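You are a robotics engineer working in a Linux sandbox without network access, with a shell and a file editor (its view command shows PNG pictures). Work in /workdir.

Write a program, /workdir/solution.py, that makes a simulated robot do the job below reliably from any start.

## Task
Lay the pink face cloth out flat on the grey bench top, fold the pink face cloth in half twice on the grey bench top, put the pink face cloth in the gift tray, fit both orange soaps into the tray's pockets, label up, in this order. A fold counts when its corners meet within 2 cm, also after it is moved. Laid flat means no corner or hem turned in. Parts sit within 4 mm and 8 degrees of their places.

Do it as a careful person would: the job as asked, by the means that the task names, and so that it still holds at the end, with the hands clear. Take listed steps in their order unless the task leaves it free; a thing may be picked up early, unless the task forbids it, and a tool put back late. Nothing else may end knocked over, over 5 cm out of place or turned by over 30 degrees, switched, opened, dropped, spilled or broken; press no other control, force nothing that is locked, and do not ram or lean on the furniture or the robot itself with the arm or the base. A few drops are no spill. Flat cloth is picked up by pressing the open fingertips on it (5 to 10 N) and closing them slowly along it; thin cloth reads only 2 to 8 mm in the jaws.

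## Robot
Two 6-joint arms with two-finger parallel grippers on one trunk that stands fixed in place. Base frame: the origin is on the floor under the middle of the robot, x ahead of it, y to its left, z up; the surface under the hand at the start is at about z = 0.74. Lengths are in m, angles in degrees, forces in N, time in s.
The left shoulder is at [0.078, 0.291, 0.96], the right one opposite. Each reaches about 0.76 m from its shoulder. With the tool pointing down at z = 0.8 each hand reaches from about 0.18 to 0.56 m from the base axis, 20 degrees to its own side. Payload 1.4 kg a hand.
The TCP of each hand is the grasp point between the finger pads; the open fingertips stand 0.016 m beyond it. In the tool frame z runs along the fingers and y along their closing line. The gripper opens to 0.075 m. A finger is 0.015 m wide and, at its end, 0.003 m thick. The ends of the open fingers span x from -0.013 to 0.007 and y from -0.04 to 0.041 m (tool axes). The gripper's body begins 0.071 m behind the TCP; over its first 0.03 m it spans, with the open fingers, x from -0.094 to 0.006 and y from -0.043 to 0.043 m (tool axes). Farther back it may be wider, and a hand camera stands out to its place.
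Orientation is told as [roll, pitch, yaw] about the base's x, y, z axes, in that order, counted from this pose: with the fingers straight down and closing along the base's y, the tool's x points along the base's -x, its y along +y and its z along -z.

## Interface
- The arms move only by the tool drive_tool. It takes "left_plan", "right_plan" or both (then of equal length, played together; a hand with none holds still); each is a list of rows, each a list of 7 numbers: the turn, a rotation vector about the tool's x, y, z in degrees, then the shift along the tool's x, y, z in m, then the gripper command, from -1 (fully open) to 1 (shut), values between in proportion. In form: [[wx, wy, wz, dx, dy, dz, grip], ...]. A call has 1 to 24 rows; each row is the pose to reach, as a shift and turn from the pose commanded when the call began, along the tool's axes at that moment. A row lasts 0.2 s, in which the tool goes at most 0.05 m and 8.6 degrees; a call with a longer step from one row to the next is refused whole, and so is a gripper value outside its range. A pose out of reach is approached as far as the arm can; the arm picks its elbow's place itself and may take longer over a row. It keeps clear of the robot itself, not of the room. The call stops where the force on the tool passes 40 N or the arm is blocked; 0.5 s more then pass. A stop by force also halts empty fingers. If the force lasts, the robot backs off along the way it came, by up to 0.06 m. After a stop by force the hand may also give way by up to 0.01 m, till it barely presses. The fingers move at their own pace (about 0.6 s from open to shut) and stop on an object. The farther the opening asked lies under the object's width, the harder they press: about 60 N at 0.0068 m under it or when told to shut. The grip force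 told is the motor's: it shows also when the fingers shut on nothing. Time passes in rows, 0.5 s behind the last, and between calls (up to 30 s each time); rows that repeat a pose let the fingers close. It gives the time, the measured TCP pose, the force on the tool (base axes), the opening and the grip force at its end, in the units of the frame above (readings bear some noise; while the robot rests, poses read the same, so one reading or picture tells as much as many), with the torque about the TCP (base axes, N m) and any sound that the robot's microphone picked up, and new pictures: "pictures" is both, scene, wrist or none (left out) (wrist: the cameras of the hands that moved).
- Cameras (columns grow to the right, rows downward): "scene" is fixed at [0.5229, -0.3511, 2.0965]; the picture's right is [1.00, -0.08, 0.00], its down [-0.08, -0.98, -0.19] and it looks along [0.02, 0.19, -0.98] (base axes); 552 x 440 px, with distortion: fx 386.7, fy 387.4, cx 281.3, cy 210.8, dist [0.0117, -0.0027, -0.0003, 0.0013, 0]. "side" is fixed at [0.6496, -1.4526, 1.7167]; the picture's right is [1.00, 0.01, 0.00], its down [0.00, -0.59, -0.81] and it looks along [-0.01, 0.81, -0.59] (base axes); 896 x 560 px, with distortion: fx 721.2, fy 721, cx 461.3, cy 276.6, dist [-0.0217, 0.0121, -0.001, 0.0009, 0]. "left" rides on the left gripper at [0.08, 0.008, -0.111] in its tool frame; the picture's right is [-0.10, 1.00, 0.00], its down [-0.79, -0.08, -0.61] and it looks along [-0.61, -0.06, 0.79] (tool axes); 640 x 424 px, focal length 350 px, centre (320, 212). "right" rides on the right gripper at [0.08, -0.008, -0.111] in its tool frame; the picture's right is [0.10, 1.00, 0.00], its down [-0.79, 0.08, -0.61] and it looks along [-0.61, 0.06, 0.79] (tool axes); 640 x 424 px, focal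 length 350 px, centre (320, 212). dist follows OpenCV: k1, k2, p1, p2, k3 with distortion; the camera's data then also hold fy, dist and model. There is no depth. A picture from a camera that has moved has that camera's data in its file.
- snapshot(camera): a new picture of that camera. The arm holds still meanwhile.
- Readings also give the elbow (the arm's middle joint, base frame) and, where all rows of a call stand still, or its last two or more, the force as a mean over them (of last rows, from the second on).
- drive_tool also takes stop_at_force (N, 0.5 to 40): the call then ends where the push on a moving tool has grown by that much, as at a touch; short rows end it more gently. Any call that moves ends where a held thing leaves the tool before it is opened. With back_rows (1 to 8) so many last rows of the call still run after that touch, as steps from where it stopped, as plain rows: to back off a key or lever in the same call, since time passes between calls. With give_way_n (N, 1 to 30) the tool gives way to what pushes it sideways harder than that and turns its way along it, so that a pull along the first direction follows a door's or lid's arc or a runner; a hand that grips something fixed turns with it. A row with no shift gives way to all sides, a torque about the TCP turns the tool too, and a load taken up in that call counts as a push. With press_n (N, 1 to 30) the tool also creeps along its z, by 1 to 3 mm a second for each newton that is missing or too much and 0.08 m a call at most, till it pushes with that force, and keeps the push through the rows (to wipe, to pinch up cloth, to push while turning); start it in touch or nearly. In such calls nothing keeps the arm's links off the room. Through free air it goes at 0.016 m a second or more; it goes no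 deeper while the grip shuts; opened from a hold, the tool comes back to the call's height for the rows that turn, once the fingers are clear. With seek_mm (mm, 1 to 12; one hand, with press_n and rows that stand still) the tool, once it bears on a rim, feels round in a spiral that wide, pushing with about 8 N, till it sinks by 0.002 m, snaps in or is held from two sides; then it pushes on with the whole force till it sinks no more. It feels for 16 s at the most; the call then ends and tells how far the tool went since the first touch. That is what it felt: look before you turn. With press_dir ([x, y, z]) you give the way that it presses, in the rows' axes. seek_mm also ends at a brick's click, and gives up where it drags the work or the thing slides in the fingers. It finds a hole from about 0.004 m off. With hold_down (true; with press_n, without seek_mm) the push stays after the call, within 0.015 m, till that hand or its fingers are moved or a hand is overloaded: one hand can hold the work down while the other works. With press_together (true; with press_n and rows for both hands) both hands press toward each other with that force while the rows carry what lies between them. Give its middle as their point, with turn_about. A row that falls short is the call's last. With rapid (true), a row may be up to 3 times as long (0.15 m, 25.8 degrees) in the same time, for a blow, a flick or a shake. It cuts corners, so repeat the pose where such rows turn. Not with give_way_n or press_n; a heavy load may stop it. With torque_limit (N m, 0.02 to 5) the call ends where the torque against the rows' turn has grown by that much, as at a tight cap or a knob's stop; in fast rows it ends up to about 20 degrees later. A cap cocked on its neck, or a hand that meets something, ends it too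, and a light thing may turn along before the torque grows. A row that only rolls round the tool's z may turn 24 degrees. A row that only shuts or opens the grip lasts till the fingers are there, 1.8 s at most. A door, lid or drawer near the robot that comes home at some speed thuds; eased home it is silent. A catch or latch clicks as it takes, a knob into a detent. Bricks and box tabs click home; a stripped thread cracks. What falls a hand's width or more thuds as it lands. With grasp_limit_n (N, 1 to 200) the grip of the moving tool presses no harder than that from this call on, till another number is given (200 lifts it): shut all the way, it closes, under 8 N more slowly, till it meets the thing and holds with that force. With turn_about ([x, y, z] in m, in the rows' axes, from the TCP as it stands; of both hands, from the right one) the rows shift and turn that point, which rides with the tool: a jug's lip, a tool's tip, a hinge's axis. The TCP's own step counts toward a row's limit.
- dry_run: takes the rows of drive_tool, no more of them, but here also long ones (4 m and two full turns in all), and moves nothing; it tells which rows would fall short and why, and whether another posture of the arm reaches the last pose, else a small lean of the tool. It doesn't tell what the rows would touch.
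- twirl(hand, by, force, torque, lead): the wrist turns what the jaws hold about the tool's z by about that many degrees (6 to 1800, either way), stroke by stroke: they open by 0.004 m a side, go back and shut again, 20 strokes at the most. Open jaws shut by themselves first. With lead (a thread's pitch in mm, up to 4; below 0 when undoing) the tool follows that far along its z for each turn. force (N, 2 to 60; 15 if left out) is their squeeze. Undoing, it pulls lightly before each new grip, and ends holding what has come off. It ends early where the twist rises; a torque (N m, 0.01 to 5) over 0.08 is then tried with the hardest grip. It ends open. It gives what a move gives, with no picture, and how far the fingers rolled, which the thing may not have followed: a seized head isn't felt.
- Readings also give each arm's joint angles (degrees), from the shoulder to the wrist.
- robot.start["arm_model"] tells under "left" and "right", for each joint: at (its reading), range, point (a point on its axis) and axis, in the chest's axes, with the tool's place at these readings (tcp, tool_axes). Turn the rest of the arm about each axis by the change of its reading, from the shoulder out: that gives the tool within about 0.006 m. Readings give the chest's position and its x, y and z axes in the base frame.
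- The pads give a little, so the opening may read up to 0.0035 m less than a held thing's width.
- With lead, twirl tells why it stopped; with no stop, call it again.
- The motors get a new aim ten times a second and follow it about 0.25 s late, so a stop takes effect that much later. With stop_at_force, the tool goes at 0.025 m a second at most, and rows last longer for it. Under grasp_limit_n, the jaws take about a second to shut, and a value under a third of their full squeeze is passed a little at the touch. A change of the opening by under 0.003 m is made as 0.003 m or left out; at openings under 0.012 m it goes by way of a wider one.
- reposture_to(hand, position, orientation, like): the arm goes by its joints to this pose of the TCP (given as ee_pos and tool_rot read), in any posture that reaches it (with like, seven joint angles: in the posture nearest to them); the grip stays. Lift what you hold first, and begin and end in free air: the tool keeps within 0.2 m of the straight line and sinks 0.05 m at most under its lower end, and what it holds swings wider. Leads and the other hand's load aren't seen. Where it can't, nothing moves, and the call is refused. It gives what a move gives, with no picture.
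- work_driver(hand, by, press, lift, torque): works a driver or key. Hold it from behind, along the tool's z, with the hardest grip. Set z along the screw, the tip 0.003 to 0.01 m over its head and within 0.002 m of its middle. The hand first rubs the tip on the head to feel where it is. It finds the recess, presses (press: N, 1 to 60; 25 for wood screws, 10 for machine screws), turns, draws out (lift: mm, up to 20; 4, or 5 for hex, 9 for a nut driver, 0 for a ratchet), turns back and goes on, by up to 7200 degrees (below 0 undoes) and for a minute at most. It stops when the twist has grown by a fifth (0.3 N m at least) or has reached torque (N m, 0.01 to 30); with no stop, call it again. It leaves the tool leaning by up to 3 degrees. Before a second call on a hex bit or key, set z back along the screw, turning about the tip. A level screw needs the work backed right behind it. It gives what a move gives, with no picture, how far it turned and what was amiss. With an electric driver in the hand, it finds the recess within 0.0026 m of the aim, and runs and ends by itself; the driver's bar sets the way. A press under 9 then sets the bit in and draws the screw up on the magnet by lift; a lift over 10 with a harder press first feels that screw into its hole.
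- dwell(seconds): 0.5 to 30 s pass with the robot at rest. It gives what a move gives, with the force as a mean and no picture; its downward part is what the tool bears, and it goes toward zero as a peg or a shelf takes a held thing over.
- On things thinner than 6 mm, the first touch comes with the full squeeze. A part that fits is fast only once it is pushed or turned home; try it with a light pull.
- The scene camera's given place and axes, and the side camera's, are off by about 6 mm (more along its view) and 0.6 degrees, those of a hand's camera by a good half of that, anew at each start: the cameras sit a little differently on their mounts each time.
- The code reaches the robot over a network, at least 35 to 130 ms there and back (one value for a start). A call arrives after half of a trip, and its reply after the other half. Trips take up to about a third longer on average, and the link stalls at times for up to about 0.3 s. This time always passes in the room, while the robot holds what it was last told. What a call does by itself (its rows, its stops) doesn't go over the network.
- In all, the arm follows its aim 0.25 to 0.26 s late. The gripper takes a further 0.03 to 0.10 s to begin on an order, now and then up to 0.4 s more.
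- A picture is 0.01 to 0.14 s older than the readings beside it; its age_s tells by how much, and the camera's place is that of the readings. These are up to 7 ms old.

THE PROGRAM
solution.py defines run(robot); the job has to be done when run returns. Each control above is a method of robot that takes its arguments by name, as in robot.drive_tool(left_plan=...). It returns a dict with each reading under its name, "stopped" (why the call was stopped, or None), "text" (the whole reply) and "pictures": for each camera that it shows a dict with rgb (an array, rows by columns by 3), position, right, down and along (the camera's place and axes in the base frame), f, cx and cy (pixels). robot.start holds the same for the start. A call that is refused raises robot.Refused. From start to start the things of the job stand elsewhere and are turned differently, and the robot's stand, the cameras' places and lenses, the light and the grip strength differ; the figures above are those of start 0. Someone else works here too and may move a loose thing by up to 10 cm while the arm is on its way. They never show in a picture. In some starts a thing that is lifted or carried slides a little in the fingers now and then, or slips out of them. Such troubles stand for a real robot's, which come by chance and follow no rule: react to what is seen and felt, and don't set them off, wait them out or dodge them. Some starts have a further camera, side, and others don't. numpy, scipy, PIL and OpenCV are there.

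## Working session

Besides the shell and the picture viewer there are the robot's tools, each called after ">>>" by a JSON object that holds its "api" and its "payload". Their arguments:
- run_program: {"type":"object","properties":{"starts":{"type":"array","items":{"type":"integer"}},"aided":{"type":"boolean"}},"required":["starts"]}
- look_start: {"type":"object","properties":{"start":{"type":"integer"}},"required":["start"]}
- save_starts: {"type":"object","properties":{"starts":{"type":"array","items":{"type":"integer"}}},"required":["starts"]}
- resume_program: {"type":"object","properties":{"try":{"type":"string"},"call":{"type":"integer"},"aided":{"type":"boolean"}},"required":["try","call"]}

Start 0 reads:
time_s: 0.0
left_ee_pos: [0.2988, 0.1485, 0.962]
left_tool_rot: [-0.5, -0.1, -0.3]
left_wrist_force: [0.1, -0.6, -0.1]
left_torque: [-0.06, -0.02, -0.03]
left_width: 0.075
left_finger_force: 0.1
left_joint angles: [28.0, 10.5, 0.0, 97.2, 72.0, 89.5, 27.6]
left_elbow: [0.1198, 0.268, 1.2199]
right_ee_pos: [0.2624, -0.4642, 0.9605]
right_tool_rot: [-0.5, 0.7, -0.4]
right_wrist_force: [0.2, 0.3, 0.0]
right_torque: [0.0, 0.0, -0.03]
right_width: 0.075
right_finger_force: 0.0
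right_joint angles: [-33.3, 5.7, 0.0, 103.2, 71.5, 90.8, -32.9]
right_elbow: [0.0991, -0.3249, 1.223]
chest position: [-0.0001, 0.0, 0.96]
chest axes: [[1.0, 0.0, 0.0], [0.0, 1.0, 0.0], [0.0, 0.0, 1.0]]
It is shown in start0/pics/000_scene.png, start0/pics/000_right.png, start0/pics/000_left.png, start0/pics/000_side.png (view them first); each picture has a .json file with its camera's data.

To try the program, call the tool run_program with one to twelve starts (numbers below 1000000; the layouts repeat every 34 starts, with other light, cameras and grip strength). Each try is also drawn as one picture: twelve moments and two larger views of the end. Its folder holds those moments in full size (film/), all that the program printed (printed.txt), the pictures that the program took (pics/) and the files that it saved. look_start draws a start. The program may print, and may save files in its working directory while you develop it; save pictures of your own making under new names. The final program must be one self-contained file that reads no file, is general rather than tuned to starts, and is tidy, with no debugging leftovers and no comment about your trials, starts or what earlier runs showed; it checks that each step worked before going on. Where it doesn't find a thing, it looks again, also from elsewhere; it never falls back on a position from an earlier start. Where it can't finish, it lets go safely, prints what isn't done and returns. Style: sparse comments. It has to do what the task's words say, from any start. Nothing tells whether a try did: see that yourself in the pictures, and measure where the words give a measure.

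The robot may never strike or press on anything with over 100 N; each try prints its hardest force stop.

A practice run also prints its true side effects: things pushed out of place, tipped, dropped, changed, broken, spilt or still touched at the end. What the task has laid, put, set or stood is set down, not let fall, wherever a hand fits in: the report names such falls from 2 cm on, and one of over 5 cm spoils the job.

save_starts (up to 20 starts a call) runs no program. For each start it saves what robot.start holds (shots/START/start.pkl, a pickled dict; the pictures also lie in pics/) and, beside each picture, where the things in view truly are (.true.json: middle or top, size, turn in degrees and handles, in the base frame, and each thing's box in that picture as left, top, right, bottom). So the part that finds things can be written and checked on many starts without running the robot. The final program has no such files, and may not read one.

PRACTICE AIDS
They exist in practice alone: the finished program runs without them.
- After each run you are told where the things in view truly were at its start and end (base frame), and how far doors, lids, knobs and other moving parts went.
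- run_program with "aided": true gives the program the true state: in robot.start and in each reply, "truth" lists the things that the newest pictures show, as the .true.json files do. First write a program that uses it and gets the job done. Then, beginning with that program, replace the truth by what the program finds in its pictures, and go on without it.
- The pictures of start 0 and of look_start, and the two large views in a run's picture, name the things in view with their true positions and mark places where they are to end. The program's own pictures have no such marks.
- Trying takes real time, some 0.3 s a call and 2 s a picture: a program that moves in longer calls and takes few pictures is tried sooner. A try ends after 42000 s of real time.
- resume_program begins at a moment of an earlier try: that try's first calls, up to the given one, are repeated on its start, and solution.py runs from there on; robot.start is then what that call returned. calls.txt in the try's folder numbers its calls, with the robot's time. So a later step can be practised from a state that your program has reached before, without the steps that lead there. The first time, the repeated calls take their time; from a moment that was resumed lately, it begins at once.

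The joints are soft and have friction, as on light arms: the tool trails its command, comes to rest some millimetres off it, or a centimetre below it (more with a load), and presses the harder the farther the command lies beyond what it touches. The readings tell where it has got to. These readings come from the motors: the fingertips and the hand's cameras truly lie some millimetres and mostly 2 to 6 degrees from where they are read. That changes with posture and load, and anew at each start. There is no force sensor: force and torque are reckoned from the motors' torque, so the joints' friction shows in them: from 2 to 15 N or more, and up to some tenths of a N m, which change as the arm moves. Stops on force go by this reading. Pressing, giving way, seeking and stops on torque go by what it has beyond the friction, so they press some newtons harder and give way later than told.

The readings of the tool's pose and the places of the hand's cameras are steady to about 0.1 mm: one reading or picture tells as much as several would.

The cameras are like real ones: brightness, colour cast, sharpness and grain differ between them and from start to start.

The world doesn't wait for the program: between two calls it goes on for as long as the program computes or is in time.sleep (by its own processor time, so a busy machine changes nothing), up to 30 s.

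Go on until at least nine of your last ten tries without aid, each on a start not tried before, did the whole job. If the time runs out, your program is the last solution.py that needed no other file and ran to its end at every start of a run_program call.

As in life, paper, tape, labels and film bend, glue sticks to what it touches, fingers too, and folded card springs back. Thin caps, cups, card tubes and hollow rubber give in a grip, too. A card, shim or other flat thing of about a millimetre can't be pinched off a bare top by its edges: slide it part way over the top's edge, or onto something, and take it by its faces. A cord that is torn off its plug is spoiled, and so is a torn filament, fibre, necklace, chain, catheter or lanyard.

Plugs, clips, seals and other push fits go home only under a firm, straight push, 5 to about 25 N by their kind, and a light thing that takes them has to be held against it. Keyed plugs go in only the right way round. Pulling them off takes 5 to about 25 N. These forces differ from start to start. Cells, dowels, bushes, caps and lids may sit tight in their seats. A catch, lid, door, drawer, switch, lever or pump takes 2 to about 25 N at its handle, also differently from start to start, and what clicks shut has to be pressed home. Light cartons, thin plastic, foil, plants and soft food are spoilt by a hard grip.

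```bash
cd /workdir; ls -laR . | head -60; cat start0/pics/*.json; nproc; python3 -c "import cv2, scipy, numpy, sys; print(cv2.__version__, scipy.__version__, numpy.__version__, sys.version)"
```

```text
.:
total 16
drwxr-xr-x  4 agent agent 4096 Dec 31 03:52 .
drwxr-xr-x 22 root  root  4096 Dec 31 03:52 ..
drwxr-xr-x  2 agent agent 4096 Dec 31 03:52 pics
drwxr-xr-x  3 agent agent 4096 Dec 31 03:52 start0

./pics:
total 8
drwxr-xr-x 2 agent agent 4096 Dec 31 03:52 .
drwxr-xr-x 4 agent agent 4096 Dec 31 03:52 ..

./start0:
total 12
drwxr-xr-x 3 agent agent 4096 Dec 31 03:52 .
drwxr-xr-x 4 agent agent 4096 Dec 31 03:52 ..
drwxr-xr-x 2 agent agent 4096 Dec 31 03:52 pics

./start0/pics:
total 1652
drwxr-xr-x 2 agent agent   4096 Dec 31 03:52 .
drwxr-xr-x 3 agent agent   4096 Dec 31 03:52 ..
-rw-r--r-- 1 agent agent    199 Jan  1  1970 000_left.json
-rw-r--r-- 1 agent agent 335577 Jan  1  1970 000_left.png
-rw-r--r-- 1 agent agent    198 Jan  1  1970 000_right.json
-rw-r--r-- 1 agent agent 293937 Jan  1  1970 000_right.png
-rw-r--r-- 1 agent agent    277 Jan  1  1970 000_scene.json
-rw-r--r-- 1 agent agent 339105 Jan  1  1970 000_scene.png
-rw-r--r-- 1 agent agent    273 Jan  1  1970 000_side.json
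-rw-r--r-- 1 agent agent 694943 Jan  1  1970 000_side.png
{"position": [0.2175, 0.1578, 1.0724], "right": [0.1049, 0.9945, -0.0081], "down": [0.7855, -0.0779, 0.614], "along": [0.6099, -0.0708, -0.7893], "f": 349.6, "cx": 320.0, "cy": 212.0, "age_s": 0.025}{"position": [0.1822, -0.4709, 1.0729], "right": [-0.0889, 0.996, -0.006], "down": [0.7949, 0.0746, 0.6021], "along": [0.6002, 0.0487, -0.7984], "f": 349.6, "cx": 320.0, "cy": 212.0, "age_s": 0.028}{"position": [0.5229, -0.3511, 2.0965], "right": [0.9964, -0.0846, 0.0], "down": [-0.083, -0.9776, -0.1933], "along": [0.0163, 0.1926, -0.9811], "f": 386.7, "cx": 281.3, "cy": 210.8, "fy": 387.4, "dist": [0.0117, -0.0027, -0.0003, 0.0013, 0], "model": "radial", "age_s": 0.105}{"position": [0.6496, -1.4526, 1.7167], "right": [1.0, 0.0069, 0.0], "down": [0.0041, -0.5918, -0.8061], "along": [-0.0056, 0.8061, -0.5918], "f": 721.2, "cx": 461.3, "cy": 276.6, "fy": 721.0, "dist": [-0.0217, 0.0121, -0.001, 0.0009, 0], "model": "radial", "age_s": 0.067}2
4.12.0 1.16.1 2.3.5 3.13.15 (main, Aug  5 2026, 12:25:43) [GCC 15.3.0]
```

View /workdir/start0/pics/000_scene.png

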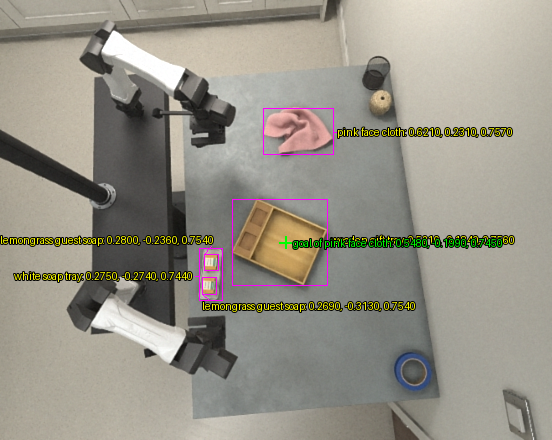

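View /workdir/start0/pics/000_side.png

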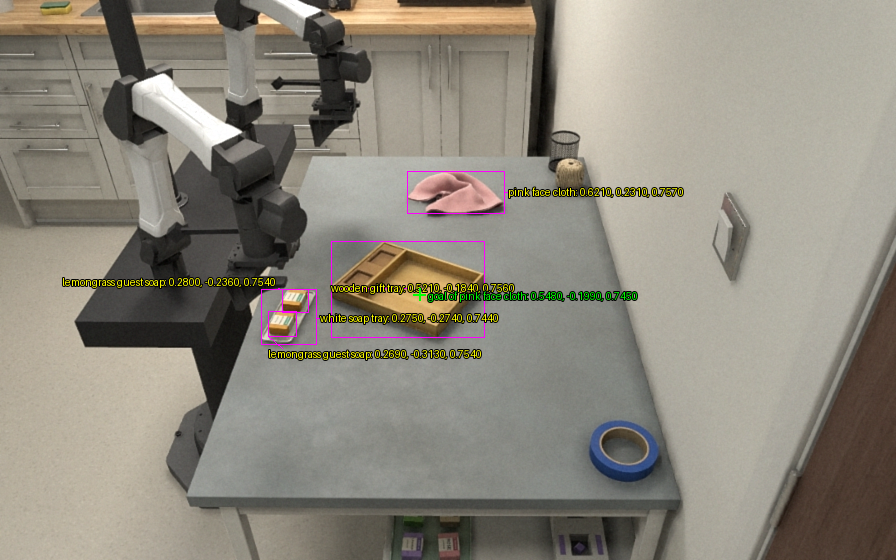

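View /workdir/start0/pics/000_left.png

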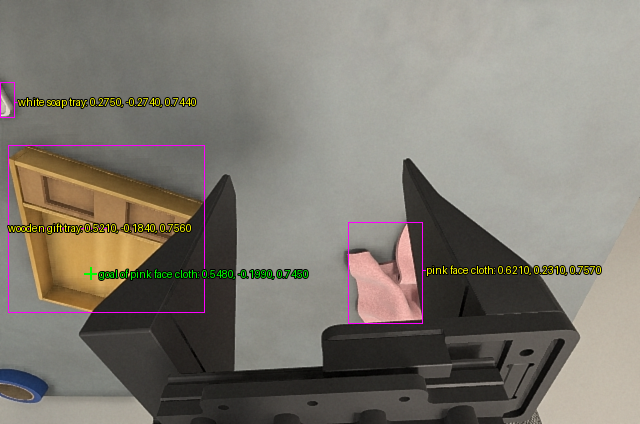

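View /workdir/start0/pics/000_right.png

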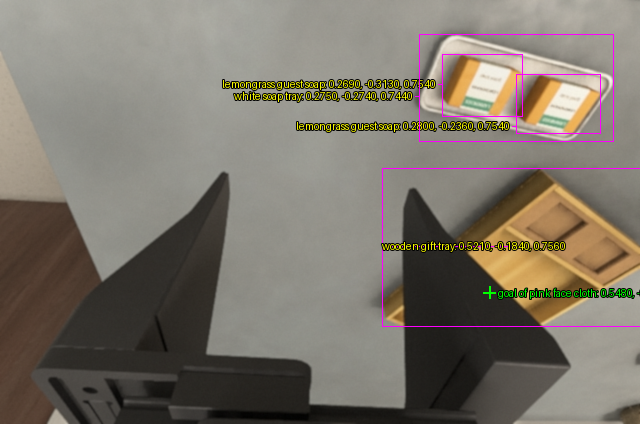

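>>> {"api": "save_starts", "payload": {"starts": [0,1,2,3,4,5,6,7,8,9,10,11,12,13,14,15,16,17,18,19]}}

```text
shots/0: start.pkl, pics/000_scene.true.json, pics/000_right.true.json, pics/000_left.true.json, pics/000_side.true.json
shots/1: start.pkl, pics/000_scene.true.json, pics/000_right.true.json, pics/000_left.true.json, pics/000_side.true.json
shots/2: start.pkl, pics/000_scene.true.json, pics/000_right.true.json, pics/000_left.true.json, pics/000_side.true.json
shots/3: start.pkl, pics/000_scene.true.json, pics/000_right.true.json, pics/000_left.true.json, pics/000_side.true.json
shots/4: start.pkl, pics/000_scene.true.json, pics/000_right.true.json, pics/000_left.true.json, pics/000_side.true.json
shots/5: start.pkl, pics/000_scene.true.json, pics/000_right.true.json, pics/000_left.true.json, pics/000_side.true.json
shots/6: start.pkl, pics/000_scene.true.json, pics/000_right.true.json, pics/000_left.true.json, pics/000_side.true.json
shots/7: start.pkl, pics/000_scene.true.json, pics/000_right.true.json, pics/000_left.true.json, pics/000_side.true.json
shots/8: start.pkl, pics/000_scene.true.json, pics/000_right.true.json, pics/000_left.true.json, pics/000_side.true.json
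shots/9: start.pkl, pics/000_scene.true.json, pics/000_right.true.json, pics/000_left.true.json, pics/000_side.true.json
shots/10: start.pkl, pics/000_scene.true.json, pics/000_right.true.json, pics/000_left.true.json, pics/000_side.true.json
shots/11: start.pkl, pics/000_scene.true.json, pics/000_right.true.json, pics/000_left.true.json, pics/000_side.true.json
shots/12: start.pkl, pics/000_scene.true.json, pics/000_right.true.json, pics/000_left.true.json, pics/000_side.true.json
shots/13: start.pkl, pics/000_scene.true.json, pics/000_right.true.json, pics/000_left.true.json, pics/000_side.true.json
shots/14: start.pkl, pics/000_scene.true.json, pics/000_right.true.json, pics/000_left.true.json, pics/000_side.true.json
shots/15: start.pkl, pics/000_scene.true.json, pics/000_right.true.json, pics/000_left.true.json, pics/000_side.true.json
shots/16: start.pkl, pics/000_scene.true.json, pics/000_right.true.json, pics/000_left.true.json, pics/000_side.true.json
shots/17: start.pkl, pics/000_scene.true.json, pics/000_right.true.json, pics/000_left.true.json, pics/000_side.true.json
shots/18: start.pkl, pics/000_scene.true.json, pics/000_right.true.json, pics/000_left.true.json, pics/000_side.true.json
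shots/19: start.pkl, pics/000_scene.true.json, pics/000_right.true.json, pics/000_left.true.json, pics/000_side.true.json
```

```bash
cd /workdir; ls -R shots/0; cat shots/0/pics/000_scene.true.json; echo; python3 -c "
import pickle,pprint,numpy as np
s=pickle.load(open('shots/0/start.pkl','rb'))
for k,v in s.items():
    if k=='pictures':
        for c,p in v.items(): print(c,{a:(b if a!='rgb' else b.shape) for a,b in p.items()})
    else: print(k,':',v)
"
```

```text
shots/0:
pics
start.pkl

shots/0/pics:
000_left.json
000_left.png
000_left.true.json
000_right.json
000_right.png
000_right.true.json
000_scene.json
000_scene.png
000_scene.true.json
000_side.json
000_side.png
000_side.true.json
{"time_s": 0.0, "things": [{"name": "pink face cloth", "centre": [0.621, 0.231, 0.757], "corners": [[0.518, 0.279, 0.751], [0.547, 0.137, 0.75], [0.745, 0.176, 0.755], [0.671, 0.289, 0.757]], "top_z": 0.791, "own_corners": [[0.614, 0.257, 0.742], [0.493, 0.218, 0.745], [0.547, 0.137, 0.75], [0.703, 0.164, 0.743]], "lies_open": 0.41, "box": [263, 108, 333, 154]}, {"name": "grey bench top", "top": [0.595, -0.13, 0.74], "size": [1.18, 0.78], "yaw": -90.0}, {"name": "gift tray", "top": [0.548, -0.199, 0.745], "size": [0.194, 0.194], "yaw": 151.0}, {"name": "wooden gift tray", "centre": [0.521, -0.184, 0.756], "size": [0.268, 0.206, 0.032], "yaw": 151.0, "tilt": 0, "foot_top_z": [0.74, 0.772], "box": [232, 199, 327, 285]}, {"name": "lemongrass guest soap", "centre": [0.28, -0.236, 0.754], "size": [0.052, 0.04, 0.02], "yaw": -98.0, "tilt": 0, "foot_top_z": [0.744, 0.764], "box": [204, 254, 218, 270]}, {"name": "lemongrass guest soap", "centre": [0.269, -0.313, 0.754], "size": [0.052, 0.04, 0.02], "yaw": -98.0, "tilt": 0, "foot_top_z": [0.744, 0.764], "box": [202, 277, 216, 294]}, {"name":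 "white soap tray", "centre": [0.275, -0.274, 0.744], "size": [0.17, 0.066, 0.008], "yaw": -98.0, "tilt": 0, "foot_top_z": [0.74, 0.748], "box": [199, 248, 222, 300]}]}
stopped : None
text : time_s: 0.0
left_ee_pos: [0.2988, 0.1485, 0.962]
left_tool_rot: [-0.5, -0.1, -0.3]
left_wrist_force: [0.1, -0.6, -0.1]
left_torque: [-0.06, -0.02, -0.03]
left_width: 0.075
left_finger_force: 0.1
left_joint angles: [28.0, 10.5, 0.0, 97.2, 72.0, 89.5, 27.6]
left_elbow: [0.1198, 0.268, 1.2199]
right_ee_pos: [0.2624, -0.4642, 0.9605]
right_tool_rot: [-0.5, 0.7, -0.4]
right_wrist_force: [0.2, 0.3, 0.0]
right_torque: [0.0, 0.0, -0.03]
right_width: 0.075
right_finger_force: 0.0
right_joint angles: [-33.3, 5.7, 0.0, 103.2, 71.5, 90.8, -32.9]
right_elbow: [0.0991, -0.3249, 1.223]
chest position: [-0.0001, 0.0, 0.96]
chest axes: [[1.0, 0.0, 0.0], [0.0, 1.0, 0.0], [0.0, 0.0, 1.0]]
time_s : 0.0
left_ee_pos : [0.2988, 0.1485, 0.962]
left_tool_rot : [-0.5, -0.1, -0.3]
left_wrist_force : [0.1, -0.6, -0.1]
left_torque : [-0.06, -0.02, -0.03]
left_width : 0.075
left_finger_force : 0.1
left_joint angles : [28.0, 10.5, 0.0, 97.2, 72.0, 89.5, 27.6]
left_elbow : [0.1198, 0.268, 1.2199]
right_ee_pos : [0.2624, -0.4642, 0.9605]
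right_tool_rot : [-0.5, 0.7, -0.4]
right_wrist_force : [0.2, 0.3, 0.0]
right_torque : [0.0, 0.0, -0.03]
right_width : 0.075
right_finger_force : 0.0
right_joint angles : [-33.3, 5.7, 0.0, 103.2, 71.5, 90.8, -32.9]
right_elbow : [0.0991, -0.3249, 1.223]
chest position : [-0.0001, 0.0, 0.96]
chest axes : [[1.0, 0.0, 0.0], [0.0, 1.0, 0.0], [0.0, 0.0, 1.0]]
scene {'position': array([ 0.5229, -0.3511,  2.0965]), 'right': array([ 0.9964, -0.0846,  0.    ]), 'down': array([-0.083 , -0.9776, -0.1933]), 'along': array([ 0.0163,  0.1926, -0.9811]), 'f': 386.7, 'cx': 281.3, 'cy': 210.8, 'fy': 387.4, 'dist': array([ 0.0117, -0.0027, -0.0003,  0.0013,  0.    ]), 'model': 'radial', 'age_s': 0.105, 'rgb': (440, 552, 3)}
right {'position': array([ 0.1822, -0.4709,  1.0729]), 'right': array([-0.0889,  0.996 , -0.006 ]), 'down': array([0.7949, 0.0746, 0.6021]), 'along': array([ 0.6002,  0.0487, -0.7984]), 'f': 349.6, 'cx': 320.0, 'cy': 212.0, 'age_s': 0.028, 'rgb': (424, 640, 3)}
left {'position': array([0.2175, 0.1578, 1.0724]), 'right': array([ 0.1049,  0.9945, -0.0081]), 'down': array([ 0.7855, -0.0779,  0.614 ]), 'along': array([ 0.6099, -0.0708, -0.7893]), 'f': 349.6, 'cx': 320.0, 'cy': 212.0, 'age_s': 0.025, 'rgb': (424, 640, 3)}
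side {'position': array([ 0.6496, -1.4526,  1.7167]), 'right': array([1.    , 0.0069, 0.    ]), 'down': array([ 0.0041, -0.5918, -0.8061]), 'along': array([-0.0056,  0.8061, -0.5918]), 'f': 721.2, 'cx': 461.3, 'cy': 276.6, 'fy': 721.0, 'dist': array([-0.0217,  0.0121, -0.001 ,  0.0009,  0.    ]), 'model': 'radial', 'age_s': 0.067, 'rgb': (560, 896, 3)}
arm_model : {'left': {'at': [27.98, 10.47, 0.0, 97.24, 71.98, 89.55, 27.63], 'range': [[-148.0, 173.0], [-88.0, 118.0], [0.0, 0.0], [2.0, 175.0], [-88.0, 88.0], [2.0, 178.0], [-118.0, 118.0]], 'point': [[0.06, 0.3, -0.0409], [0.0777, 0.2906, 0.0], [0.0777, 0.2906, 0.0], [0.12, 0.2681, 0.2596], [0.3422, 0.15, 0.2422], [0.3775, 0.1313, 0.1685], [0.3426, 0.1495, 0.1329]], 'axis': [[0.0, 0.0, -1.0], [0.4692, 0.8831, 0.0], [0.0, 0.0, 0.0], [0.4692, 0.8831, 0.0], [0.4692, 0.8831, 0.0], [0.8831, -0.4692, 0.0054], [-0.001, 0.0095, 1.0]], 'slides': [False, False, False, False, False, False, False], 'tcp': [0.2988, 0.1486, 0.0019], 'tool_axes': [[-1.0, 0.0061, -0.0011], [0.0061, 0.9999, -0.0095], [0.001, -0.0095, -1.0]]}, 'right': {'at': [-33.29, 5.7, 0.0, 103.16, 71.46, 90.76, -32.9], 'range': [[-148.0, 173.0], [-88.0, 118.0], [0.0, 0.0], [2.0, 175.0], [-88.0, 88.0], [2.0, 178.0], [-118.0, 118.0]], 'point': [[0.06, -0.3, -0.0409], [0.0767, -0.311, 0.0], [0.0767, -0.311, 0.0], [0.0987, -0.3253, 0.2627], [0.3087, -0.4632, 0.2403], [0.3413, -0.4847, 0.1661], [0.3079, -0.4633, 0.131]], 'axis': [[0.0, 0.0, 1.0], [0.5489, 0.8359, 0.0], [0.0, 0.0, 0.0], [0.5489, 0.8359, 0.0], [0.5489, 0.8359, 0.0], [-0.8359, 0.5489, 0.0056], [-0.012, -0.0081, -0.9999]], 'slides': [False, False, False, False, False, False, False], 'tcp': [0.2623, -0.4641, 0.0005], 'tool_axes': [[-0.9999, 0.0068, 0.012], [0.0067, 0.9999, -0.0081], [-0.012, -0.0081, -0.9999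]]}}
```

>>> {"api": "save_starts", "payload": {"starts": [20,21,22,23,24,25,26,27,28,29,30,31,32,33]}}

```text
shots/20: start.pkl, pics/000_scene.true.json, pics/000_right.true.json, pics/000_left.true.json, pics/000_side.true.json
shots/21: start.pkl, pics/000_scene.true.json, pics/000_right.true.json, pics/000_left.true.json, pics/000_side.true.json
shots/22: start.pkl, pics/000_scene.true.json, pics/000_right.true.json, pics/000_left.true.json, pics/000_side.true.json
shots/23: start.pkl, pics/000_scene.true.json, pics/000_right.true.json, pics/000_left.true.json, pics/000_side.true.json
shots/24: start.pkl, pics/000_scene.true.json, pics/000_right.true.json, pics/000_left.true.json, pics/000_side.true.json
shots/25: start.pkl, pics/000_scene.true.json, pics/000_right.true.json, pics/000_left.true.json, pics/000_side.true.json
shots/26: start.pkl, pics/000_scene.true.json, pics/000_right.true.json, pics/000_left.true.json, pics/000_side.true.json
shots/27: start.pkl, pics/000_scene.true.json, pics/000_right.true.json, pics/000_left.true.json, pics/000_side.true.json
shots/28: start.pkl, pics/000_scene.true.json, pics/000_right.true.json, pics/000_left.true.json, pics/000_side.true.json
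shots/29: start.pkl, pics/000_scene.true.json, pics/000_right.true.json, pics/000_left.true.json, pics/000_side.true.json
shots/30: start.pkl, pics/000_scene.true.json, pics/000_right.true.json, pics/000_left.true.json, pics/000_side.true.json
shots/31: start.pkl, pics/000_scene.true.json, pics/000_right.true.json, pics/000_left.true.json, pics/000_side.true.json
shots/32: start.pkl, pics/000_scene.true.json, pics/000_right.true.json, pics/000_left.true.json, pics/000_side.true.json
shots/33: start.pkl, pics/000_scene.true.json, pics/000_right.true.json, pics/000_left.true.json, pics/000_side.true.json
```

```bash
cd /workdir; python3 -c "
import json,pickle,numpy as np
for i in range(34):
    try: t=json.load(open(f'shots/{i}/pics/000_scene.true.json'))
    except Exception as e: print(i,e); continue
    s=pickle.load(open(f'shots/{i}/start.pkl','rb'))
    print('==',i,list(s['pictures']),s['left_ee_pos'],s['right_ee_pos'],s['pictures']['scene']['position'],round(s['pictures']['scene']['f']),s['pictures']['scene']['rgb'].shape, s['chest position'])
    for o in t['things']:
        print('   ',o['name'],o.get('centre',o.get('top')),o.get('size'),o.get('yaw'),o.get('tilt',''),o.get('lies_open',''),o.get('top_z',''))
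"
```

```text
== 0 ['scene', 'right', 'left', 'side'] [0.2988, 0.1485, 0.962] [0.2624, -0.4642, 0.9605] [ 0.5229 -0.3511  2.0965] 387 (440, 552, 3) [-0.0001, 0.0, 0.96]
    pink face cloth [0.621, 0.231, 0.757] None None  0.41 0.791
    grey bench top [0.595, -0.13, 0.74] [1.18, 0.78] -90.0   
    gift tray [0.548, -0.199, 0.745] [0.194, 0.194] 151.0   
    wooden gift tray [0.521, -0.184, 0.756] [0.268, 0.206, 0.032] 151.0 0  
    lemongrass guest soap [0.28, -0.236, 0.754] [0.052, 0.04, 0.02] -98.0 0  
    lemongrass guest soap [0.269, -0.313, 0.754] [0.052, 0.04, 0.02] -98.0 0  
    white soap tray [0.275, -0.274, 0.744] [0.17, 0.066, 0.008] -98.0 0  
== 1 ['scene', 'right', 'left', 'side'] [0.2633, 0.0798, 0.9955] [0.2278, -0.4996, 1.0166] [ 0.714  -0.3639  2.1057] 293 (440, 552, 3) [-0.0001, -0.0, 0.9599]
    pink face cloth [0.524, 0.221, 0.757] None None  0.4 0.791
    grey bench top [0.545, -0.18, 0.74] [1.18, 0.78] -90.0   
    gift tray [0.403, -0.285, 0.745] [0.194, 0.194] -84.0   
    wooden gift tray [0.406, -0.315, 0.756] [0.268, 0.206, 0.032] -84.0 0  
    lemongrass guest soap [0.24, -0.281, 0.754] [0.052, 0.04, 0.02] -90.0 0  
    lemongrass guest soap [0.24, -0.359, 0.754] [0.052, 0.04, 0.02] -90.0 0  
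    white soap tray [0.24, -0.32, 0.744] [0.17, 0.066, 0.008] -90.0 0  
== 2 ['scene', 'right', 'left', 'side'] [0.3073, 0.1261, 0.9628] [0.2635, -0.4674, 1.0125] [ 0.797  -0.1178  2.093 ] 490 (440, 552, 3) [0.0001, 0.0, 0.9599]
    pink face cloth [0.692, 0.328, 0.758] None None  0.36 0.79
    grey bench top [0.595, -0.13, 0.74] [1.18, 0.78] -90.0   
    gift tray [0.57, -0.204, 0.745] [0.194, 0.194] 169.0   
    wooden gift tray [0.54, -0.198, 0.756] [0.268, 0.206, 0.032] 169.0 0  
    lemongrass guest soap [0.282, -0.236, 0.754] [0.052, 0.04, 0.02] -97.0 0  
    lemongrass guest soap [0.273, -0.313, 0.754] [0.052, 0.04, 0.02] -97.0 0  
    white soap tray [0.277, -0.274, 0.744] [0.17, 0.066, 0.008] -97.0 0  
== 3 ['scene', 'right', 'left', 'side'] [0.2657, 0.0539, 0.9644] [0.3398, -0.199, 0.9622] [0.4942 0.3049 2.0258] 438 (440, 552, 3) [-0.0001, -0.0001, 0.96]
    pink face cloth [0.609, 0.209, 0.757] None None  0.36 0.791
    grey bench top [0.545, -0.18, 0.74] [1.18, 0.78] -90.0   
    gift tray [0.497, -0.19, 0.745] [0.194, 0.194] -136.0   
    wooden gift tray [0.475, -0.211, 0.756] [0.268, 0.206, 0.032] -136.0 0  
    lemongrass guest soap [0.235, -0.256, 0.754] [0.052, 0.04, 0.02] -84.0 0  
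    lemongrass guest soap [0.244, -0.333, 0.754] [0.052, 0.04, 0.02] -84.0 0  
    white soap tray [0.24, -0.295, 0.744] [0.17, 0.066, 0.008] -84.0 0  
== 4 ['scene', 'right', 'left', 'side'] [0.2667, 0.0486, 0.9965] [0.2967, -0.1502, 1.0229] [ 0.6223 -0.3479  2.1127] 326 (440, 552, 3) [-0.0001, -0.0001, 0.96]
    pink face cloth [0.625, 0.208, 0.755] None None  0.48 0.793
    grey bench top [0.545, -0.18, 0.74] [1.18, 0.78] -90.0   
    gift tray [0.438, -0.208, 0.745] [0.194, 0.194] -79.0   
    wooden gift tray [0.444, -0.238, 0.756] [0.268, 0.206, 0.032] -79.0 0  
    lemongrass guest soap [0.237, -0.267, 0.754] [0.052, 0.04, 0.02] -87.0 0  
    lemongrass guest soap [0.241, -0.345, 0.754] [0.052, 0.04, 0.02] -87.0 0  
    white soap tray [0.239, -0.306, 0.744] [0.17, 0.066, 0.008] -87.0 0  
== 5 ['scene', 'right', 'left', 'side'] [0.2983, 0.1546, 1.0085] [0.281, -0.4379, 0.959] [ 0.4034 -0.0348  2.1077] 419 (440, 552, 3) [-0.0002, 0.0001, 0.9601]
    pink face cloth [0.594, 0.407, 0.757] None None  0.39 0.792
    grey bench top [0.595, -0.03, 0.74] [1.18, 0.78] -90.0   
    gift tray [0.557, -0.186, 0.745] [0.194, 0.194] -109.0   
    wooden gift tray [0.547, -0.215, 0.756] [0.268, 0.206, 0.032] -109.0 0  
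    lemongrass guest soap [0.295, -0.103, 0.754] [0.052, 0.04, 0.02] -91.0 0  
    lemongrass guest soap [0.294, -0.181, 0.754] [0.052, 0.04, 0.02] -91.0 0  
    white soap tray [0.295, -0.142, 0.744] [0.17, 0.066, 0.008] -91.0 0  
== 6 ['scene', 'right', 'left', 'side'] [0.3127, 0.1114, 0.962] [0.3378, -0.2047, 0.9621] [0.5946 0.2754 2.0359] 515 (440, 552, 3) [0.0001, -0.0, 0.96]
    pink face cloth [0.563, 0.284, 0.758] None None  0.38 0.791
    grey bench top [0.545, -0.18, 0.74] [1.18, 0.78] -90.0   
    gift tray [0.489, -0.25, 0.745] [0.194, 0.194] -167.0   
    wooden gift tray [0.459, -0.257, 0.756] [0.268, 0.206, 0.032] -167.0 0  
    lemongrass guest soap [0.235, -0.226, 0.754] [0.052, 0.04, 0.02] -102.0 0  
    lemongrass guest soap [0.219, -0.302, 0.754] [0.052, 0.04, 0.02] -102.0 0  
    white soap tray [0.227, -0.264, 0.744] [0.17, 0.066, 0.008] -102.0 0  
== 7 ['scene', 'right', 'left', 'side'] [0.3098, 0.1292, 0.9622] [0.2486, -0.4822, 1.021] [0.5277 0.2607 2.0621] 457 (440, 552, 3) [-0.0001, 0.0, 0.96]
    pink face cloth [0.592, 0.236, 0.757] None None  0.4 0.791
    grey bench top [0.545, -0.13, 0.74] [1.18, 0.78] -90.0   
    gift tray [0.512, -0.282, 0.745] [0.194, 0.194] -116.0   
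    wooden gift tray [0.499, -0.31, 0.756] [0.268, 0.206, 0.032] -116.0 0  
    lemongrass guest soap [0.248, -0.222, 0.754] [0.052, 0.04, 0.02] -95.0 0  
    lemongrass guest soap [0.241, -0.3, 0.754] [0.052, 0.04, 0.02] -95.0 0  
    white soap tray [0.244, -0.261, 0.744] [0.17, 0.066, 0.008] -95.0 0  
== 8 ['scene', 'right', 'left', 'side'] [0.2707, 0.0363, 0.9634] [0.278, -0.1849, 1.0238] [ 0.7397 -0.2101  2.1163] 349 (440, 552, 3) [-0.0, -0.0, 0.96]
    pink face cloth [0.598, 0.228, 0.756] None None  0.43 0.79
    grey bench top [0.545, -0.18, 0.74] [1.18, 0.78] -90.0   
    gift tray [0.481, -0.342, 0.745] [0.194, 0.194] 159.0   
    wooden gift tray [0.452, -0.33, 0.756] [0.268, 0.206, 0.032] 159.0 0  
    lemongrass guest soap [0.235, -0.284, 0.754] [0.052, 0.04, 0.02] -98.0 0  
    lemongrass guest soap [0.224, -0.362, 0.754] [0.052, 0.04, 0.02] -98.0 0  
    white soap tray [0.23, -0.323, 0.744] [0.17, 0.066, 0.008] -98.0 0  
== 9 ['scene', 'right', 'left', 'side'] [0.2959, 0.2618, 0.9921] [0.2899, -0.4141, 0.9602] [ 0.6429 -0.1826  2.1044] 310 (440, 552, 3) [0.0001, 0.0001, 0.9599]
    pink face cloth [0.583, 0.406, 0.758] None None  0.37 0.792
    grey bench top [0.595, -0.03, 0.74] [1.18, 0.78] -90.0   
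    gift tray [0.553, -0.059, 0.745] [0.194, 0.194] -146.0   
    wooden gift tray [0.527, -0.076, 0.756] [0.268, 0.206, 0.032] -146.0 0  
    lemongrass guest soap [0.293, -0.106, 0.754] [0.052, 0.04, 0.02] -103.0 0  
    lemongrass guest soap [0.276, -0.182, 0.754] [0.052, 0.04, 0.02] -103.0 0  
    white soap tray [0.285, -0.144, 0.744] [0.17, 0.066, 0.008] -103.0 0  
== 10 ['scene', 'right', 'left', 'side'] [0.3241, 0.2245, 0.9614] [0.2789, -0.432, 0.9817] [0.7607 0.1437 2.0873] 409 (440, 552, 3) [-0.0, -0.0001, 0.96]
    pink face cloth [0.613, 0.449, 0.758] None None  0.39 0.792
    grey bench top [0.595, -0.03, 0.74] [1.18, 0.78] -90.0   
    gift tray [0.557, -0.184, 0.745] [0.194, 0.194] -140.0   
    wooden gift tray [0.534, -0.204, 0.756] [0.268, 0.206, 0.032] -140.0 0  
    lemongrass guest soap [0.284, -0.128, 0.754] [0.052, 0.04, 0.02] -98.0 0  
    lemongrass guest soap [0.274, -0.206, 0.754] [0.052, 0.04, 0.02] -98.0 0  
    white soap tray [0.279, -0.167, 0.744] [0.17, 0.066, 0.008] -98.0 0  
== 11 ['scene', 'right', 'left', 'side'] [0.2677, 0.0463, 1.0008] [0.2309, -0.4946, 0.9609] [0.8035 0.1129 2.0745] 400 (440, 552, 3) [0.0, 0.0002, 0.9599]
    pink face cloth [0.587, 0.236, 0.757] None None  0.4 0.791
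    grey bench top [0.595, -0.18, 0.74] [1.18, 0.78] -90.0   
    gift tray [0.488, -0.293, 0.745] [0.194, 0.194] -78.0   
    wooden gift tray [0.495, -0.323, 0.756] [0.268, 0.206, 0.032] -78.0 0  
    lemongrass guest soap [0.3, -0.281, 0.754] [0.052, 0.04, 0.02] -99.0 0  
    lemongrass guest soap [0.289, -0.358, 0.754] [0.052, 0.04, 0.02] -99.0 0  
    white soap tray [0.295, -0.319, 0.744] [0.17, 0.066, 0.008] -99.0 0  
== 12 ['scene', 'right', 'left', 'side'] [0.341, 0.1996, 0.9612] [0.3166, -0.1019, 0.9615] [ 0.7441 -0.4067  2.0466] 314 (440, 552, 3) [-0.0001, -0.0, 0.9599]
    pink face cloth [0.586, 0.335, 0.757] None None  0.37 0.791
    grey bench top [0.545, -0.08, 0.74] [1.18, 0.78] -90.0   
    gift tray [0.424, -0.212, 0.745] [0.194, 0.194] -77.0   
    wooden gift tray [0.431, -0.242, 0.756] [0.268, 0.206, 0.032] -77.0 0  
    lemongrass guest soap [0.242, -0.153, 0.754] [0.052, 0.04, 0.02] -98.0 0  
    lemongrass guest soap [0.231, -0.231, 0.754] [0.052, 0.04, 0.02] -98.0 0  
    white soap tray [0.236, -0.192, 0.744] [0.17, 0.066, 0.008] -98.0 0  
== 13 ['scene', 'right', 'left', 'side'] [0.3098, 0.12, 0.9961] [0.2638, -0.4578, 0.9596] [ 0.3264 -0.0575  2.0821] 433 (440, 552, 3) [0.0001, 0.0002, 0.96]
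    pink face cloth [0.623, 0.338, 0.757] None None  0.41 0.791
    grey bench top [0.645, -0.13, 0.74] [1.18, 0.78] -90.0   
    gift tray [0.522, -0.146, 0.745] [0.194, 0.194] -79.0   
    wooden gift tray [0.527, -0.177, 0.756] [0.268, 0.206, 0.032] -79.0 0  
    lemongrass guest soap [0.336, -0.182, 0.754] [0.052, 0.04, 0.02] -106.0 0  
    lemongrass guest soap [0.314, -0.257, 0.754] [0.052, 0.04, 0.02] -106.0 0  
    white soap tray [0.325, -0.219, 0.744] [0.17, 0.066, 0.008] -106.0 0  
== 14 ['scene', 'right', 'left', 'side'] [0.2719, 0.0332, 0.99] [0.2672, -0.5775, 0.9636] [0.7221 0.1651 2.0787] 469 (440, 552, 3) [-0.0002, 0.0, 0.9599]
    pink face cloth [0.64, 0.214, 0.755] None None  0.48 0.793
    grey bench top [0.645, -0.23, 0.74] [1.18, 0.78] -90.0   
    gift tray [0.6, -0.412, 0.745] [0.194, 0.194] 135.0   
    wooden gift tray [0.578, -0.39, 0.756] [0.268, 0.206, 0.032] 135.0 0  
    lemongrass guest soap [0.33, -0.295, 0.754] [0.052, 0.04, 0.02] -91.0 0  
    lemongrass guest soap [0.328, -0.373, 0.754] [0.052, 0.04, 0.02] -91.0 0  
    white soap tray [0.329, -0.334, 0.744] [0.17, 0.066, 0.008] -91.0 0  
== 15 ['scene', 'right', 'left', 'side'] [0.3241, 0.2221, 0.963] [0.3143, -0.1131, 0.962] [ 0.4911 -0.2925  2.0989] 356 (440, 552, 3) [0.0002, 0.0, 0.9599]
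    pink face cloth [0.576, 0.357, 0.756] None None  0.45 0.793
    grey bench top [0.545, -0.08, 0.74] [1.18, 0.78] -90.0   
    gift tray [0.455, -0.114, 0.745] [0.194, 0.194] -107.0   
    wooden gift tray [0.446, -0.144, 0.756] [0.268, 0.206, 0.032] -107.0 0  
    lemongrass guest soap [0.247, -0.171, 0.754] [0.052, 0.04, 0.02] -91.0 0  
    lemongrass guest soap [0.246, -0.249, 0.754] [0.052, 0.04, 0.02] -91.0 0  
    white soap tray [0.247, -0.21, 0.744] [0.17, 0.066, 0.008] -91.0 0  
== 16 ['scene', 'right', 'left', 'side'] [0.2723, 0.0263, 0.9642] [0.1978, -0.5168, 0.9942] [ 0.6945 -0.3607  2.138 ] 309 (440, 552, 3) [0.0001, 0.0001, 0.96]
    pink face cloth [0.574, 0.228, 0.759] None None  0.36 0.792
    grey bench top [0.595, -0.23, 0.74] [1.18, 0.78] -90.0   
    gift tray [0.531, -0.44, 0.745] [0.194, 0.194] -158.0   
    wooden gift tray [0.502, -0.452, 0.756] [0.268, 0.206, 0.032] -158.0 0  
    lemongrass guest soap [0.29, -0.331, 0.754] [0.052, 0.04, 0.02] -90.0 0  
    lemongrass guest soap [0.29, -0.409, 0.754] [0.052, 0.04, 0.02] -90.0 0  
    white soap tray [0.29, -0.37, 0.744] [0.17, 0.066, 0.008] -90.0 0  
== 17 ['scene', 'right', 'left', 'side'] [0.2675, 0.0592, 0.9629] [0.3578, -0.2228, 0.9909] [ 0.5243 -0.3061  2.1474] 382 (440, 552, 3) [0.0002, 0.0001, 0.96]
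    pink face cloth [0.605, 0.187, 0.758] None None  0.38 0.792
    grey bench top [0.595, -0.23, 0.74] [1.18, 0.78] -90.0   
    gift tray [0.544, -0.348, 0.745] [0.194, 0.194] -177.0   
    wooden gift tray [0.513, -0.35, 0.756] [0.268, 0.206, 0.032] -177.0 0  
    lemongrass guest soap [0.294, -0.308, 0.754] [0.052, 0.04, 0.02] -85.0 0  
    lemongrass guest soap [0.301, -0.386, 0.754] [0.052, 0.04, 0.02] -85.0 0  
    white soap tray [0.297, -0.347, 0.744] [0.17, 0.066, 0.008] -85.0 0  
== 18 ['scene', 'right', 'left', 'side'] [0.2624, 0.3805, 1.0233] [0.3164, -0.3467, 0.9583] [0.1679 0.4354 2.1281] 367 (440, 552, 3) [-0.0, -0.0001, 0.9601]
    pink face cloth [0.242, 0.672, 0.758] None None  0.37 0.792
    grey bench top [0.583, 0.329, 0.74] [1.18, 0.78] -45.0   
    gift tray [0.588, 0.155, 0.745] [0.194, 0.194] -43.0   
    wooden gift tray [0.61, 0.133, 0.756] [0.268, 0.206, 0.032] -43.0 0  
    lemongrass guest soap [0.439, 0.045, 0.754] [0.052, 0.04, 0.02] -56.0 0  
    lemongrass guest soap [0.482, -0.02, 0.754] [0.052, 0.04, 0.02] -56.0 0  
    white soap tray [0.46, 0.013, 0.744] [0.17, 0.066, 0.008] -56.0 0  
== 19 ['scene', 'right', 'left', 'side'] [0.3482, 0.25, 0.9619] [0.2783, -0.4379, 0.9605] [0.8094 0.187  2.0704] 406 (440, 552, 3) [-0.0001, -0.0, 0.9599]
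    pink face cloth [0.591, 0.442, 0.758] None None  0.37 0.789
    grey bench top [0.595, -0.03, 0.74] [1.18, 0.78] -90.0   
    gift tray [0.479, -0.28, 0.745] [0.194, 0.194] 72.0   
    wooden gift tray [0.488, -0.251, 0.756] [0.268, 0.206, 0.032] 72.0 0  
    lemongrass guest soap [0.292, -0.131, 0.754] [0.052, 0.04, 0.02] -100.0 0  
    lemongrass guest soap [0.278, -0.208, 0.754] [0.052, 0.04, 0.02] -100.0 0  
    white soap tray [0.285, -0.17, 0.744] [0.17, 0.066, 0.008] -100.0 0  
== 20 ['scene', 'right', 'left', 'side'] [0.2694, 0.0476, 0.9624] [0.237, -0.4931, 0.9594] [ 0.43   -0.2379  2.1285] 405 (440, 552, 3) [-0.0, -0.0, 0.9599]
    pink face cloth [0.581, 0.247, 0.755] None None  0.47 0.793
    grey bench top [0.595, -0.18, 0.74] [1.18, 0.78] -90.0   
    gift tray [0.473, -0.265, 0.745] [0.194, 0.194] -90.0   
    wooden gift tray [0.473, -0.296, 0.756] [0.268, 0.206, 0.032] -90.0 0  
    lemongrass guest soap [0.282, -0.262, 0.754] [0.052, 0.04, 0.02] -102.0 0  
    lemongrass guest soap [0.266, -0.338, 0.754] [0.052, 0.04, 0.02] -102.0 0  
    white soap tray [0.274, -0.3, 0.744] [0.17, 0.066, 0.008] -102.0 0  
== 21 ['scene', 'right', 'left', 'side'] [0.2673, 0.0589, 0.9621] [0.362, -0.2326, 0.9621] [0.7866 0.2136 2.0382] 400 (440, 552, 3) [-0.0003, 0.0, 0.96]
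    pink face cloth [0.557, 0.273, 0.755] None None  0.47 0.793
    grey bench top [0.545, -0.13, 0.74] [1.18, 0.78] -90.0   
    gift tray [0.505, -0.283, 0.745] [0.194, 0.194] -108.0   
    wooden gift tray [0.495, -0.313, 0.756] [0.268, 0.206, 0.032] -108.0 0  
    lemongrass guest soap [0.234, -0.212, 0.754] [0.052, 0.04, 0.02] -89.0 0  
    lemongrass guest soap [0.236, -0.29, 0.754] [0.052, 0.04, 0.02] -89.0 0  
    white soap tray [0.235, -0.251, 0.744] [0.17, 0.066, 0.008] -89.0 0  
== 22 ['scene', 'right', 'left', 'side'] [0.3193, 0.0917, 0.9638] [0.3474, -0.1849, 0.9624] [0.6829 0.2871 2.0397] 438 (440, 552, 3) [-0.0001, -0.0, 0.9601]
    pink face cloth [0.577, 0.281, 0.757] None None  0.36 0.79
    grey bench top [0.545, -0.13, 0.74] [1.18, 0.78] -90.0   
    gift tray [0.484, -0.338, 0.745] [0.194, 0.194] 144.0   
    wooden gift tray [0.459, -0.32, 0.756] [0.268, 0.206, 0.032] 144.0 0  
    lemongrass guest soap [0.24, -0.231, 0.754] [0.052, 0.04, 0.02] -90.0 0  
    lemongrass guest soap [0.24, -0.309, 0.754] [0.052, 0.04, 0.02] -90.0 0  
    white soap tray [0.24, -0.27, 0.744] [0.17, 0.066, 0.008] -90.0 0  
== 23 ['scene', 'right', 'left', 'side'] [0.2729, 0.0141, 0.964] [0.2099, -0.5112, 1.0111] [0.7053 0.2442 2.0534] 471 (440, 552, 3) [-0.0, -0.0001, 0.9599]
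    pink face cloth [0.656, 0.208, 0.756] None None  0.42 0.791
    grey bench top [0.595, -0.23, 0.74] [1.18, 0.78] -90.0   
    gift tray [0.546, -0.365, 0.745] [0.194, 0.194] -137.0   
    wooden gift tray [0.523, -0.386, 0.756] [0.268, 0.206, 0.032] -137.0 0  
    lemongrass guest soap [0.285, -0.326, 0.754] [0.052, 0.04, 0.02] -90.0 0  
    lemongrass guest soap [0.285, -0.404, 0.754] [0.052, 0.04, 0.02] -90.0 0  
    white soap tray [0.285, -0.365, 0.744] [0.17, 0.066, 0.008] -90.0 0  
== 24 ['scene', 'right', 'left', 'side'] [0.3487, 0.1875, 0.9616] [0.2812, -0.4353, 0.9613] [0.7151 0.3512 2.0177] 441 (440, 552, 3) [0.0001, 0.0001, 0.96]
    pink face cloth [0.573, 0.309, 0.758] None None  0.37 0.79
    grey bench top [0.545, -0.08, 0.74] [1.18, 0.78] -90.0   
    gift tray [0.516, -0.122, 0.745] [0.194, 0.194] -164.0   
    wooden gift tray [0.487, -0.13, 0.756] [0.268, 0.206, 0.032] -164.0 0  
    lemongrass guest soap [0.232, -0.165, 0.754] [0.052, 0.04, 0.02] -91.0 0  
    lemongrass guest soap [0.231, -0.243, 0.754] [0.052, 0.04, 0.02] -91.0 0  
    white soap tray [0.232, -0.204, 0.744] [0.17, 0.066, 0.008] -91.0 0  
== 25 ['scene', 'right', 'left', 'side'] [0.2549, 0.0976, 0.999] [0.2688, -0.4548, 1.018] [0.1763 0.2641 2.0189] 363 (440, 552, 3) [-0.0, -0.0003, 0.9599]
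    pink face cloth [0.635, 0.331, 0.757] None None  0.42 0.792
    grey bench top [0.545, -0.08, 0.74] [1.18, 0.78] -90.0   
    gift tray [0.494, -0.246, 0.745] [0.194, 0.194] -176.0   
    wooden gift tray [0.463, -0.247, 0.756] [0.268, 0.206, 0.032] -176.0 0  
    lemongrass guest soap [0.245, -0.183, 0.754] [0.052, 0.04, 0.02] -88.0 0  
    lemongrass guest soap [0.249, -0.261, 0.754] [0.052, 0.04, 0.02] -88.0 0  
    white soap tray [0.247, -0.222, 0.744] [0.17, 0.066, 0.008] -88.0 0  
== 26 ['scene', 'right', 'left', 'side'] [0.3173, 0.0959, 0.9628] [0.3122, -0.2407, 0.9624] [0.6223 0.2111 2.0816] 475 (440, 552, 3) [-0.0001, 0.0001, 0.96]
    pink face cloth [0.571, 0.231, 0.758] None None  0.35 0.789
    grey bench top [0.545, -0.18, 0.74] [1.18, 0.78] -90.0   
    gift tray [0.415, -0.39, 0.745] [0.194, 0.194] 76.0   
    wooden gift tray [0.422, -0.36, 0.756] [0.268, 0.206, 0.032] 76.0 0  
    lemongrass guest soap [0.237, -0.279, 0.754] [0.052, 0.04, 0.02] -95.0 0  
    lemongrass guest soap [0.231, -0.356, 0.754] [0.052, 0.04, 0.02] -95.0 0  
    white soap tray [0.234, -0.317, 0.744] [0.17, 0.066, 0.008] -95.0 0  
== 27 ['scene', 'right', 'left', 'side'] [0.2654, 0.0569, 0.964] [0.3309, -0.2137, 0.9622] [0.5901 0.2713 2.0471] 522 (440, 552, 3) [0.0001, 0.0001, 0.9599]
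    pink face cloth [0.587, 0.232, 0.757] None None  0.41 0.792
    grey bench top [0.545, -0.18, 0.74] [1.18, 0.78] -90.0   
    gift tray [0.47, -0.244, 0.745] [0.194, 0.194] -113.0   
    wooden gift tray [0.458, -0.272, 0.756] [0.268, 0.206, 0.032] -113.0 0  
    lemongrass guest soap [0.231, -0.26, 0.754] [0.052, 0.04, 0.02] -83.0 0  
    lemongrass guest soap [0.241, -0.337, 0.754] [0.052, 0.04, 0.02] -83.0 0  
    white soap tray [0.236, -0.299, 0.744] [0.17, 0.066, 0.008] -83.0 0  
== 28 ['scene', 'right', 'left', 'side'] [0.2933, 0.1628, 1.0246] [0.2794, -0.4347, 1.0003] [ 0.7445 -0.4944  2.0152] 316 (440, 552, 3) [0.0, 0.0, 0.9599]
    pink face cloth [0.61, 0.4, 0.758] None None  0.38 0.792
    grey bench top [0.645, -0.03, 0.74] [1.18, 0.78] -90.0   
    gift tray [0.567, -0.256, 0.745] [0.194, 0.194] 106.0   
    wooden gift tray [0.558, -0.226, 0.756] [0.268, 0.206, 0.032] 106.0 0  
    lemongrass guest soap [0.345, -0.107, 0.754] [0.052, 0.04, 0.02] -92.0 0  
    lemongrass guest soap [0.342, -0.185, 0.754] [0.052, 0.04, 0.02] -92.0 0  
    white soap tray [0.344, -0.146, 0.744] [0.17, 0.066, 0.008] -92.0 0  
== 29 ['scene', 'right', 'left', 'side'] [0.2725, 0.0194, 0.9895] [0.1963, -0.5169, 0.9839] [0.3325 0.0525 2.1316] 334 (440, 552, 3) [-0.0003, -0.0001, 0.96]
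    pink face cloth [0.549, 0.19, 0.758] None None  0.39 0.79
    grey bench top [0.545, -0.23, 0.74] [1.18, 0.78] -90.0   
    gift tray [0.42, -0.467, 0.745] [0.194, 0.194] 90.0   
    wooden gift tray [0.42, -0.436, 0.756] [0.268, 0.206, 0.032] 90.0 0  
    lemongrass guest soap [0.249, -0.308, 0.754] [0.052, 0.04, 0.02] -114.0 0  
    lemongrass guest soap [0.217, -0.379, 0.754] [0.052, 0.04, 0.02] -114.0 0  
    white soap tray [0.233, -0.344, 0.744] [0.17, 0.066, 0.008] -114.0 0  
== 30 ['scene', 'right', 'left', 'side'] [0.272, 0.0288, 0.9907] [0.2258, -0.5001, 0.9872] [0.454  0.0749 2.1238] 332 (440, 552, 3) [-0.0001, 0.0001, 0.9601]
    pink face cloth [0.565, 0.276, 0.757] None None  0.41 0.793
    grey bench top [0.545, -0.18, 0.74] [1.18, 0.78] -90.0   
    gift tray [0.459, -0.402, 0.745] [0.194, 0.194] 103.0   
    wooden gift tray [0.452, -0.372, 0.756] [0.268, 0.206, 0.032] 103.0 0  
    lemongrass guest soap [0.229, -0.265, 0.754] [0.052, 0.04, 0.02] -77.0 0  
    lemongrass guest soap [0.246, -0.341, 0.754] [0.052, 0.04, 0.02] -77.0 0  
    white soap tray [0.238, -0.303, 0.744] [0.17, 0.066, 0.008] -77.0 0  
== 31 ['scene', 'right', 'left', 'side'] [0.3184, 0.2371, 0.9604] [0.2904, -0.4242, 1.0185] [ 0.2004 -0.1664  2.0695] 445 (440, 552, 3) [-0.0001, 0.0001, 0.96]
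    pink face cloth [0.588, 0.396, 0.757] None None  0.4 0.79
    grey bench top [0.545, -0.03, 0.74] [1.18, 0.78] -90.0   
    gift tray [0.466, -0.113, 0.745] [0.194, 0.194] -106.0   
    wooden gift tray [0.458, -0.142, 0.756] [0.268, 0.206, 0.032] -106.0 0  
    lemongrass guest soap [0.251, -0.133, 0.754] [0.052, 0.04, 0.02] -98.0 0  
    lemongrass guest soap [0.24, -0.21, 0.754] [0.052, 0.04, 0.02] -98.0 0  
    white soap tray [0.246, -0.171, 0.744] [0.17, 0.066, 0.008] -98.0 0  
== 32 ['scene', 'right', 'left', 'side'] [0.3064, 0.1292, 1.0056] [0.3482, -0.1839, 0.9625] [ 0.5699 -0.2863  2.107 ] 309 (440, 552, 3) [-0.0001, 0.0, 0.9599]
    pink face cloth [0.489, 0.306, 0.755] None None  0.48 0.792
    grey bench top [0.545, -0.13, 0.74] [1.18, 0.78] -90.0   
    gift tray [0.511, -0.253, 0.745] [0.194, 0.194] 162.0   
    wooden gift tray [0.481, -0.244, 0.756] [0.268, 0.206, 0.032] 162.0 0  
    lemongrass guest soap [0.251, -0.226, 0.754] [0.052, 0.04, 0.02] -94.0 0  
    lemongrass guest soap [0.245, -0.304, 0.754] [0.052, 0.04, 0.02] -94.0 0  
    white soap tray [0.248, -0.265, 0.744] [0.17, 0.066, 0.008] -94.0 0  
== 33 ['scene', 'right', 'left', 'side'] [0.3233, 0.0924, 0.9619] [0.249, -0.4787, 0.9594] [0.4721 0.2937 2.0472] 405 (440, 552, 3) [0.0001, 0.0002, 0.9601]
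    pink face cloth [0.558, 0.271, 0.756] None None  0.4 0.79
    grey bench top [0.545, -0.13, 0.74] [1.18, 0.78] -90.0   
    gift tray [0.461, -0.246, 0.745] [0.194, 0.194] -119.0   
    wooden gift tray [0.445, -0.273, 0.756] [0.268, 0.206, 0.032] -119.0 0  
    lemongrass guest soap [0.232, -0.236, 0.754] [0.052, 0.04, 0.02] -103.0 0  
    lemongrass guest soap [0.214, -0.312, 0.754] [0.052, 0.04, 0.02] -103.0 0  
    white soap tray [0.223, -0.274, 0.744] [0.17, 0.066, 0.008] -103.0 0  
```

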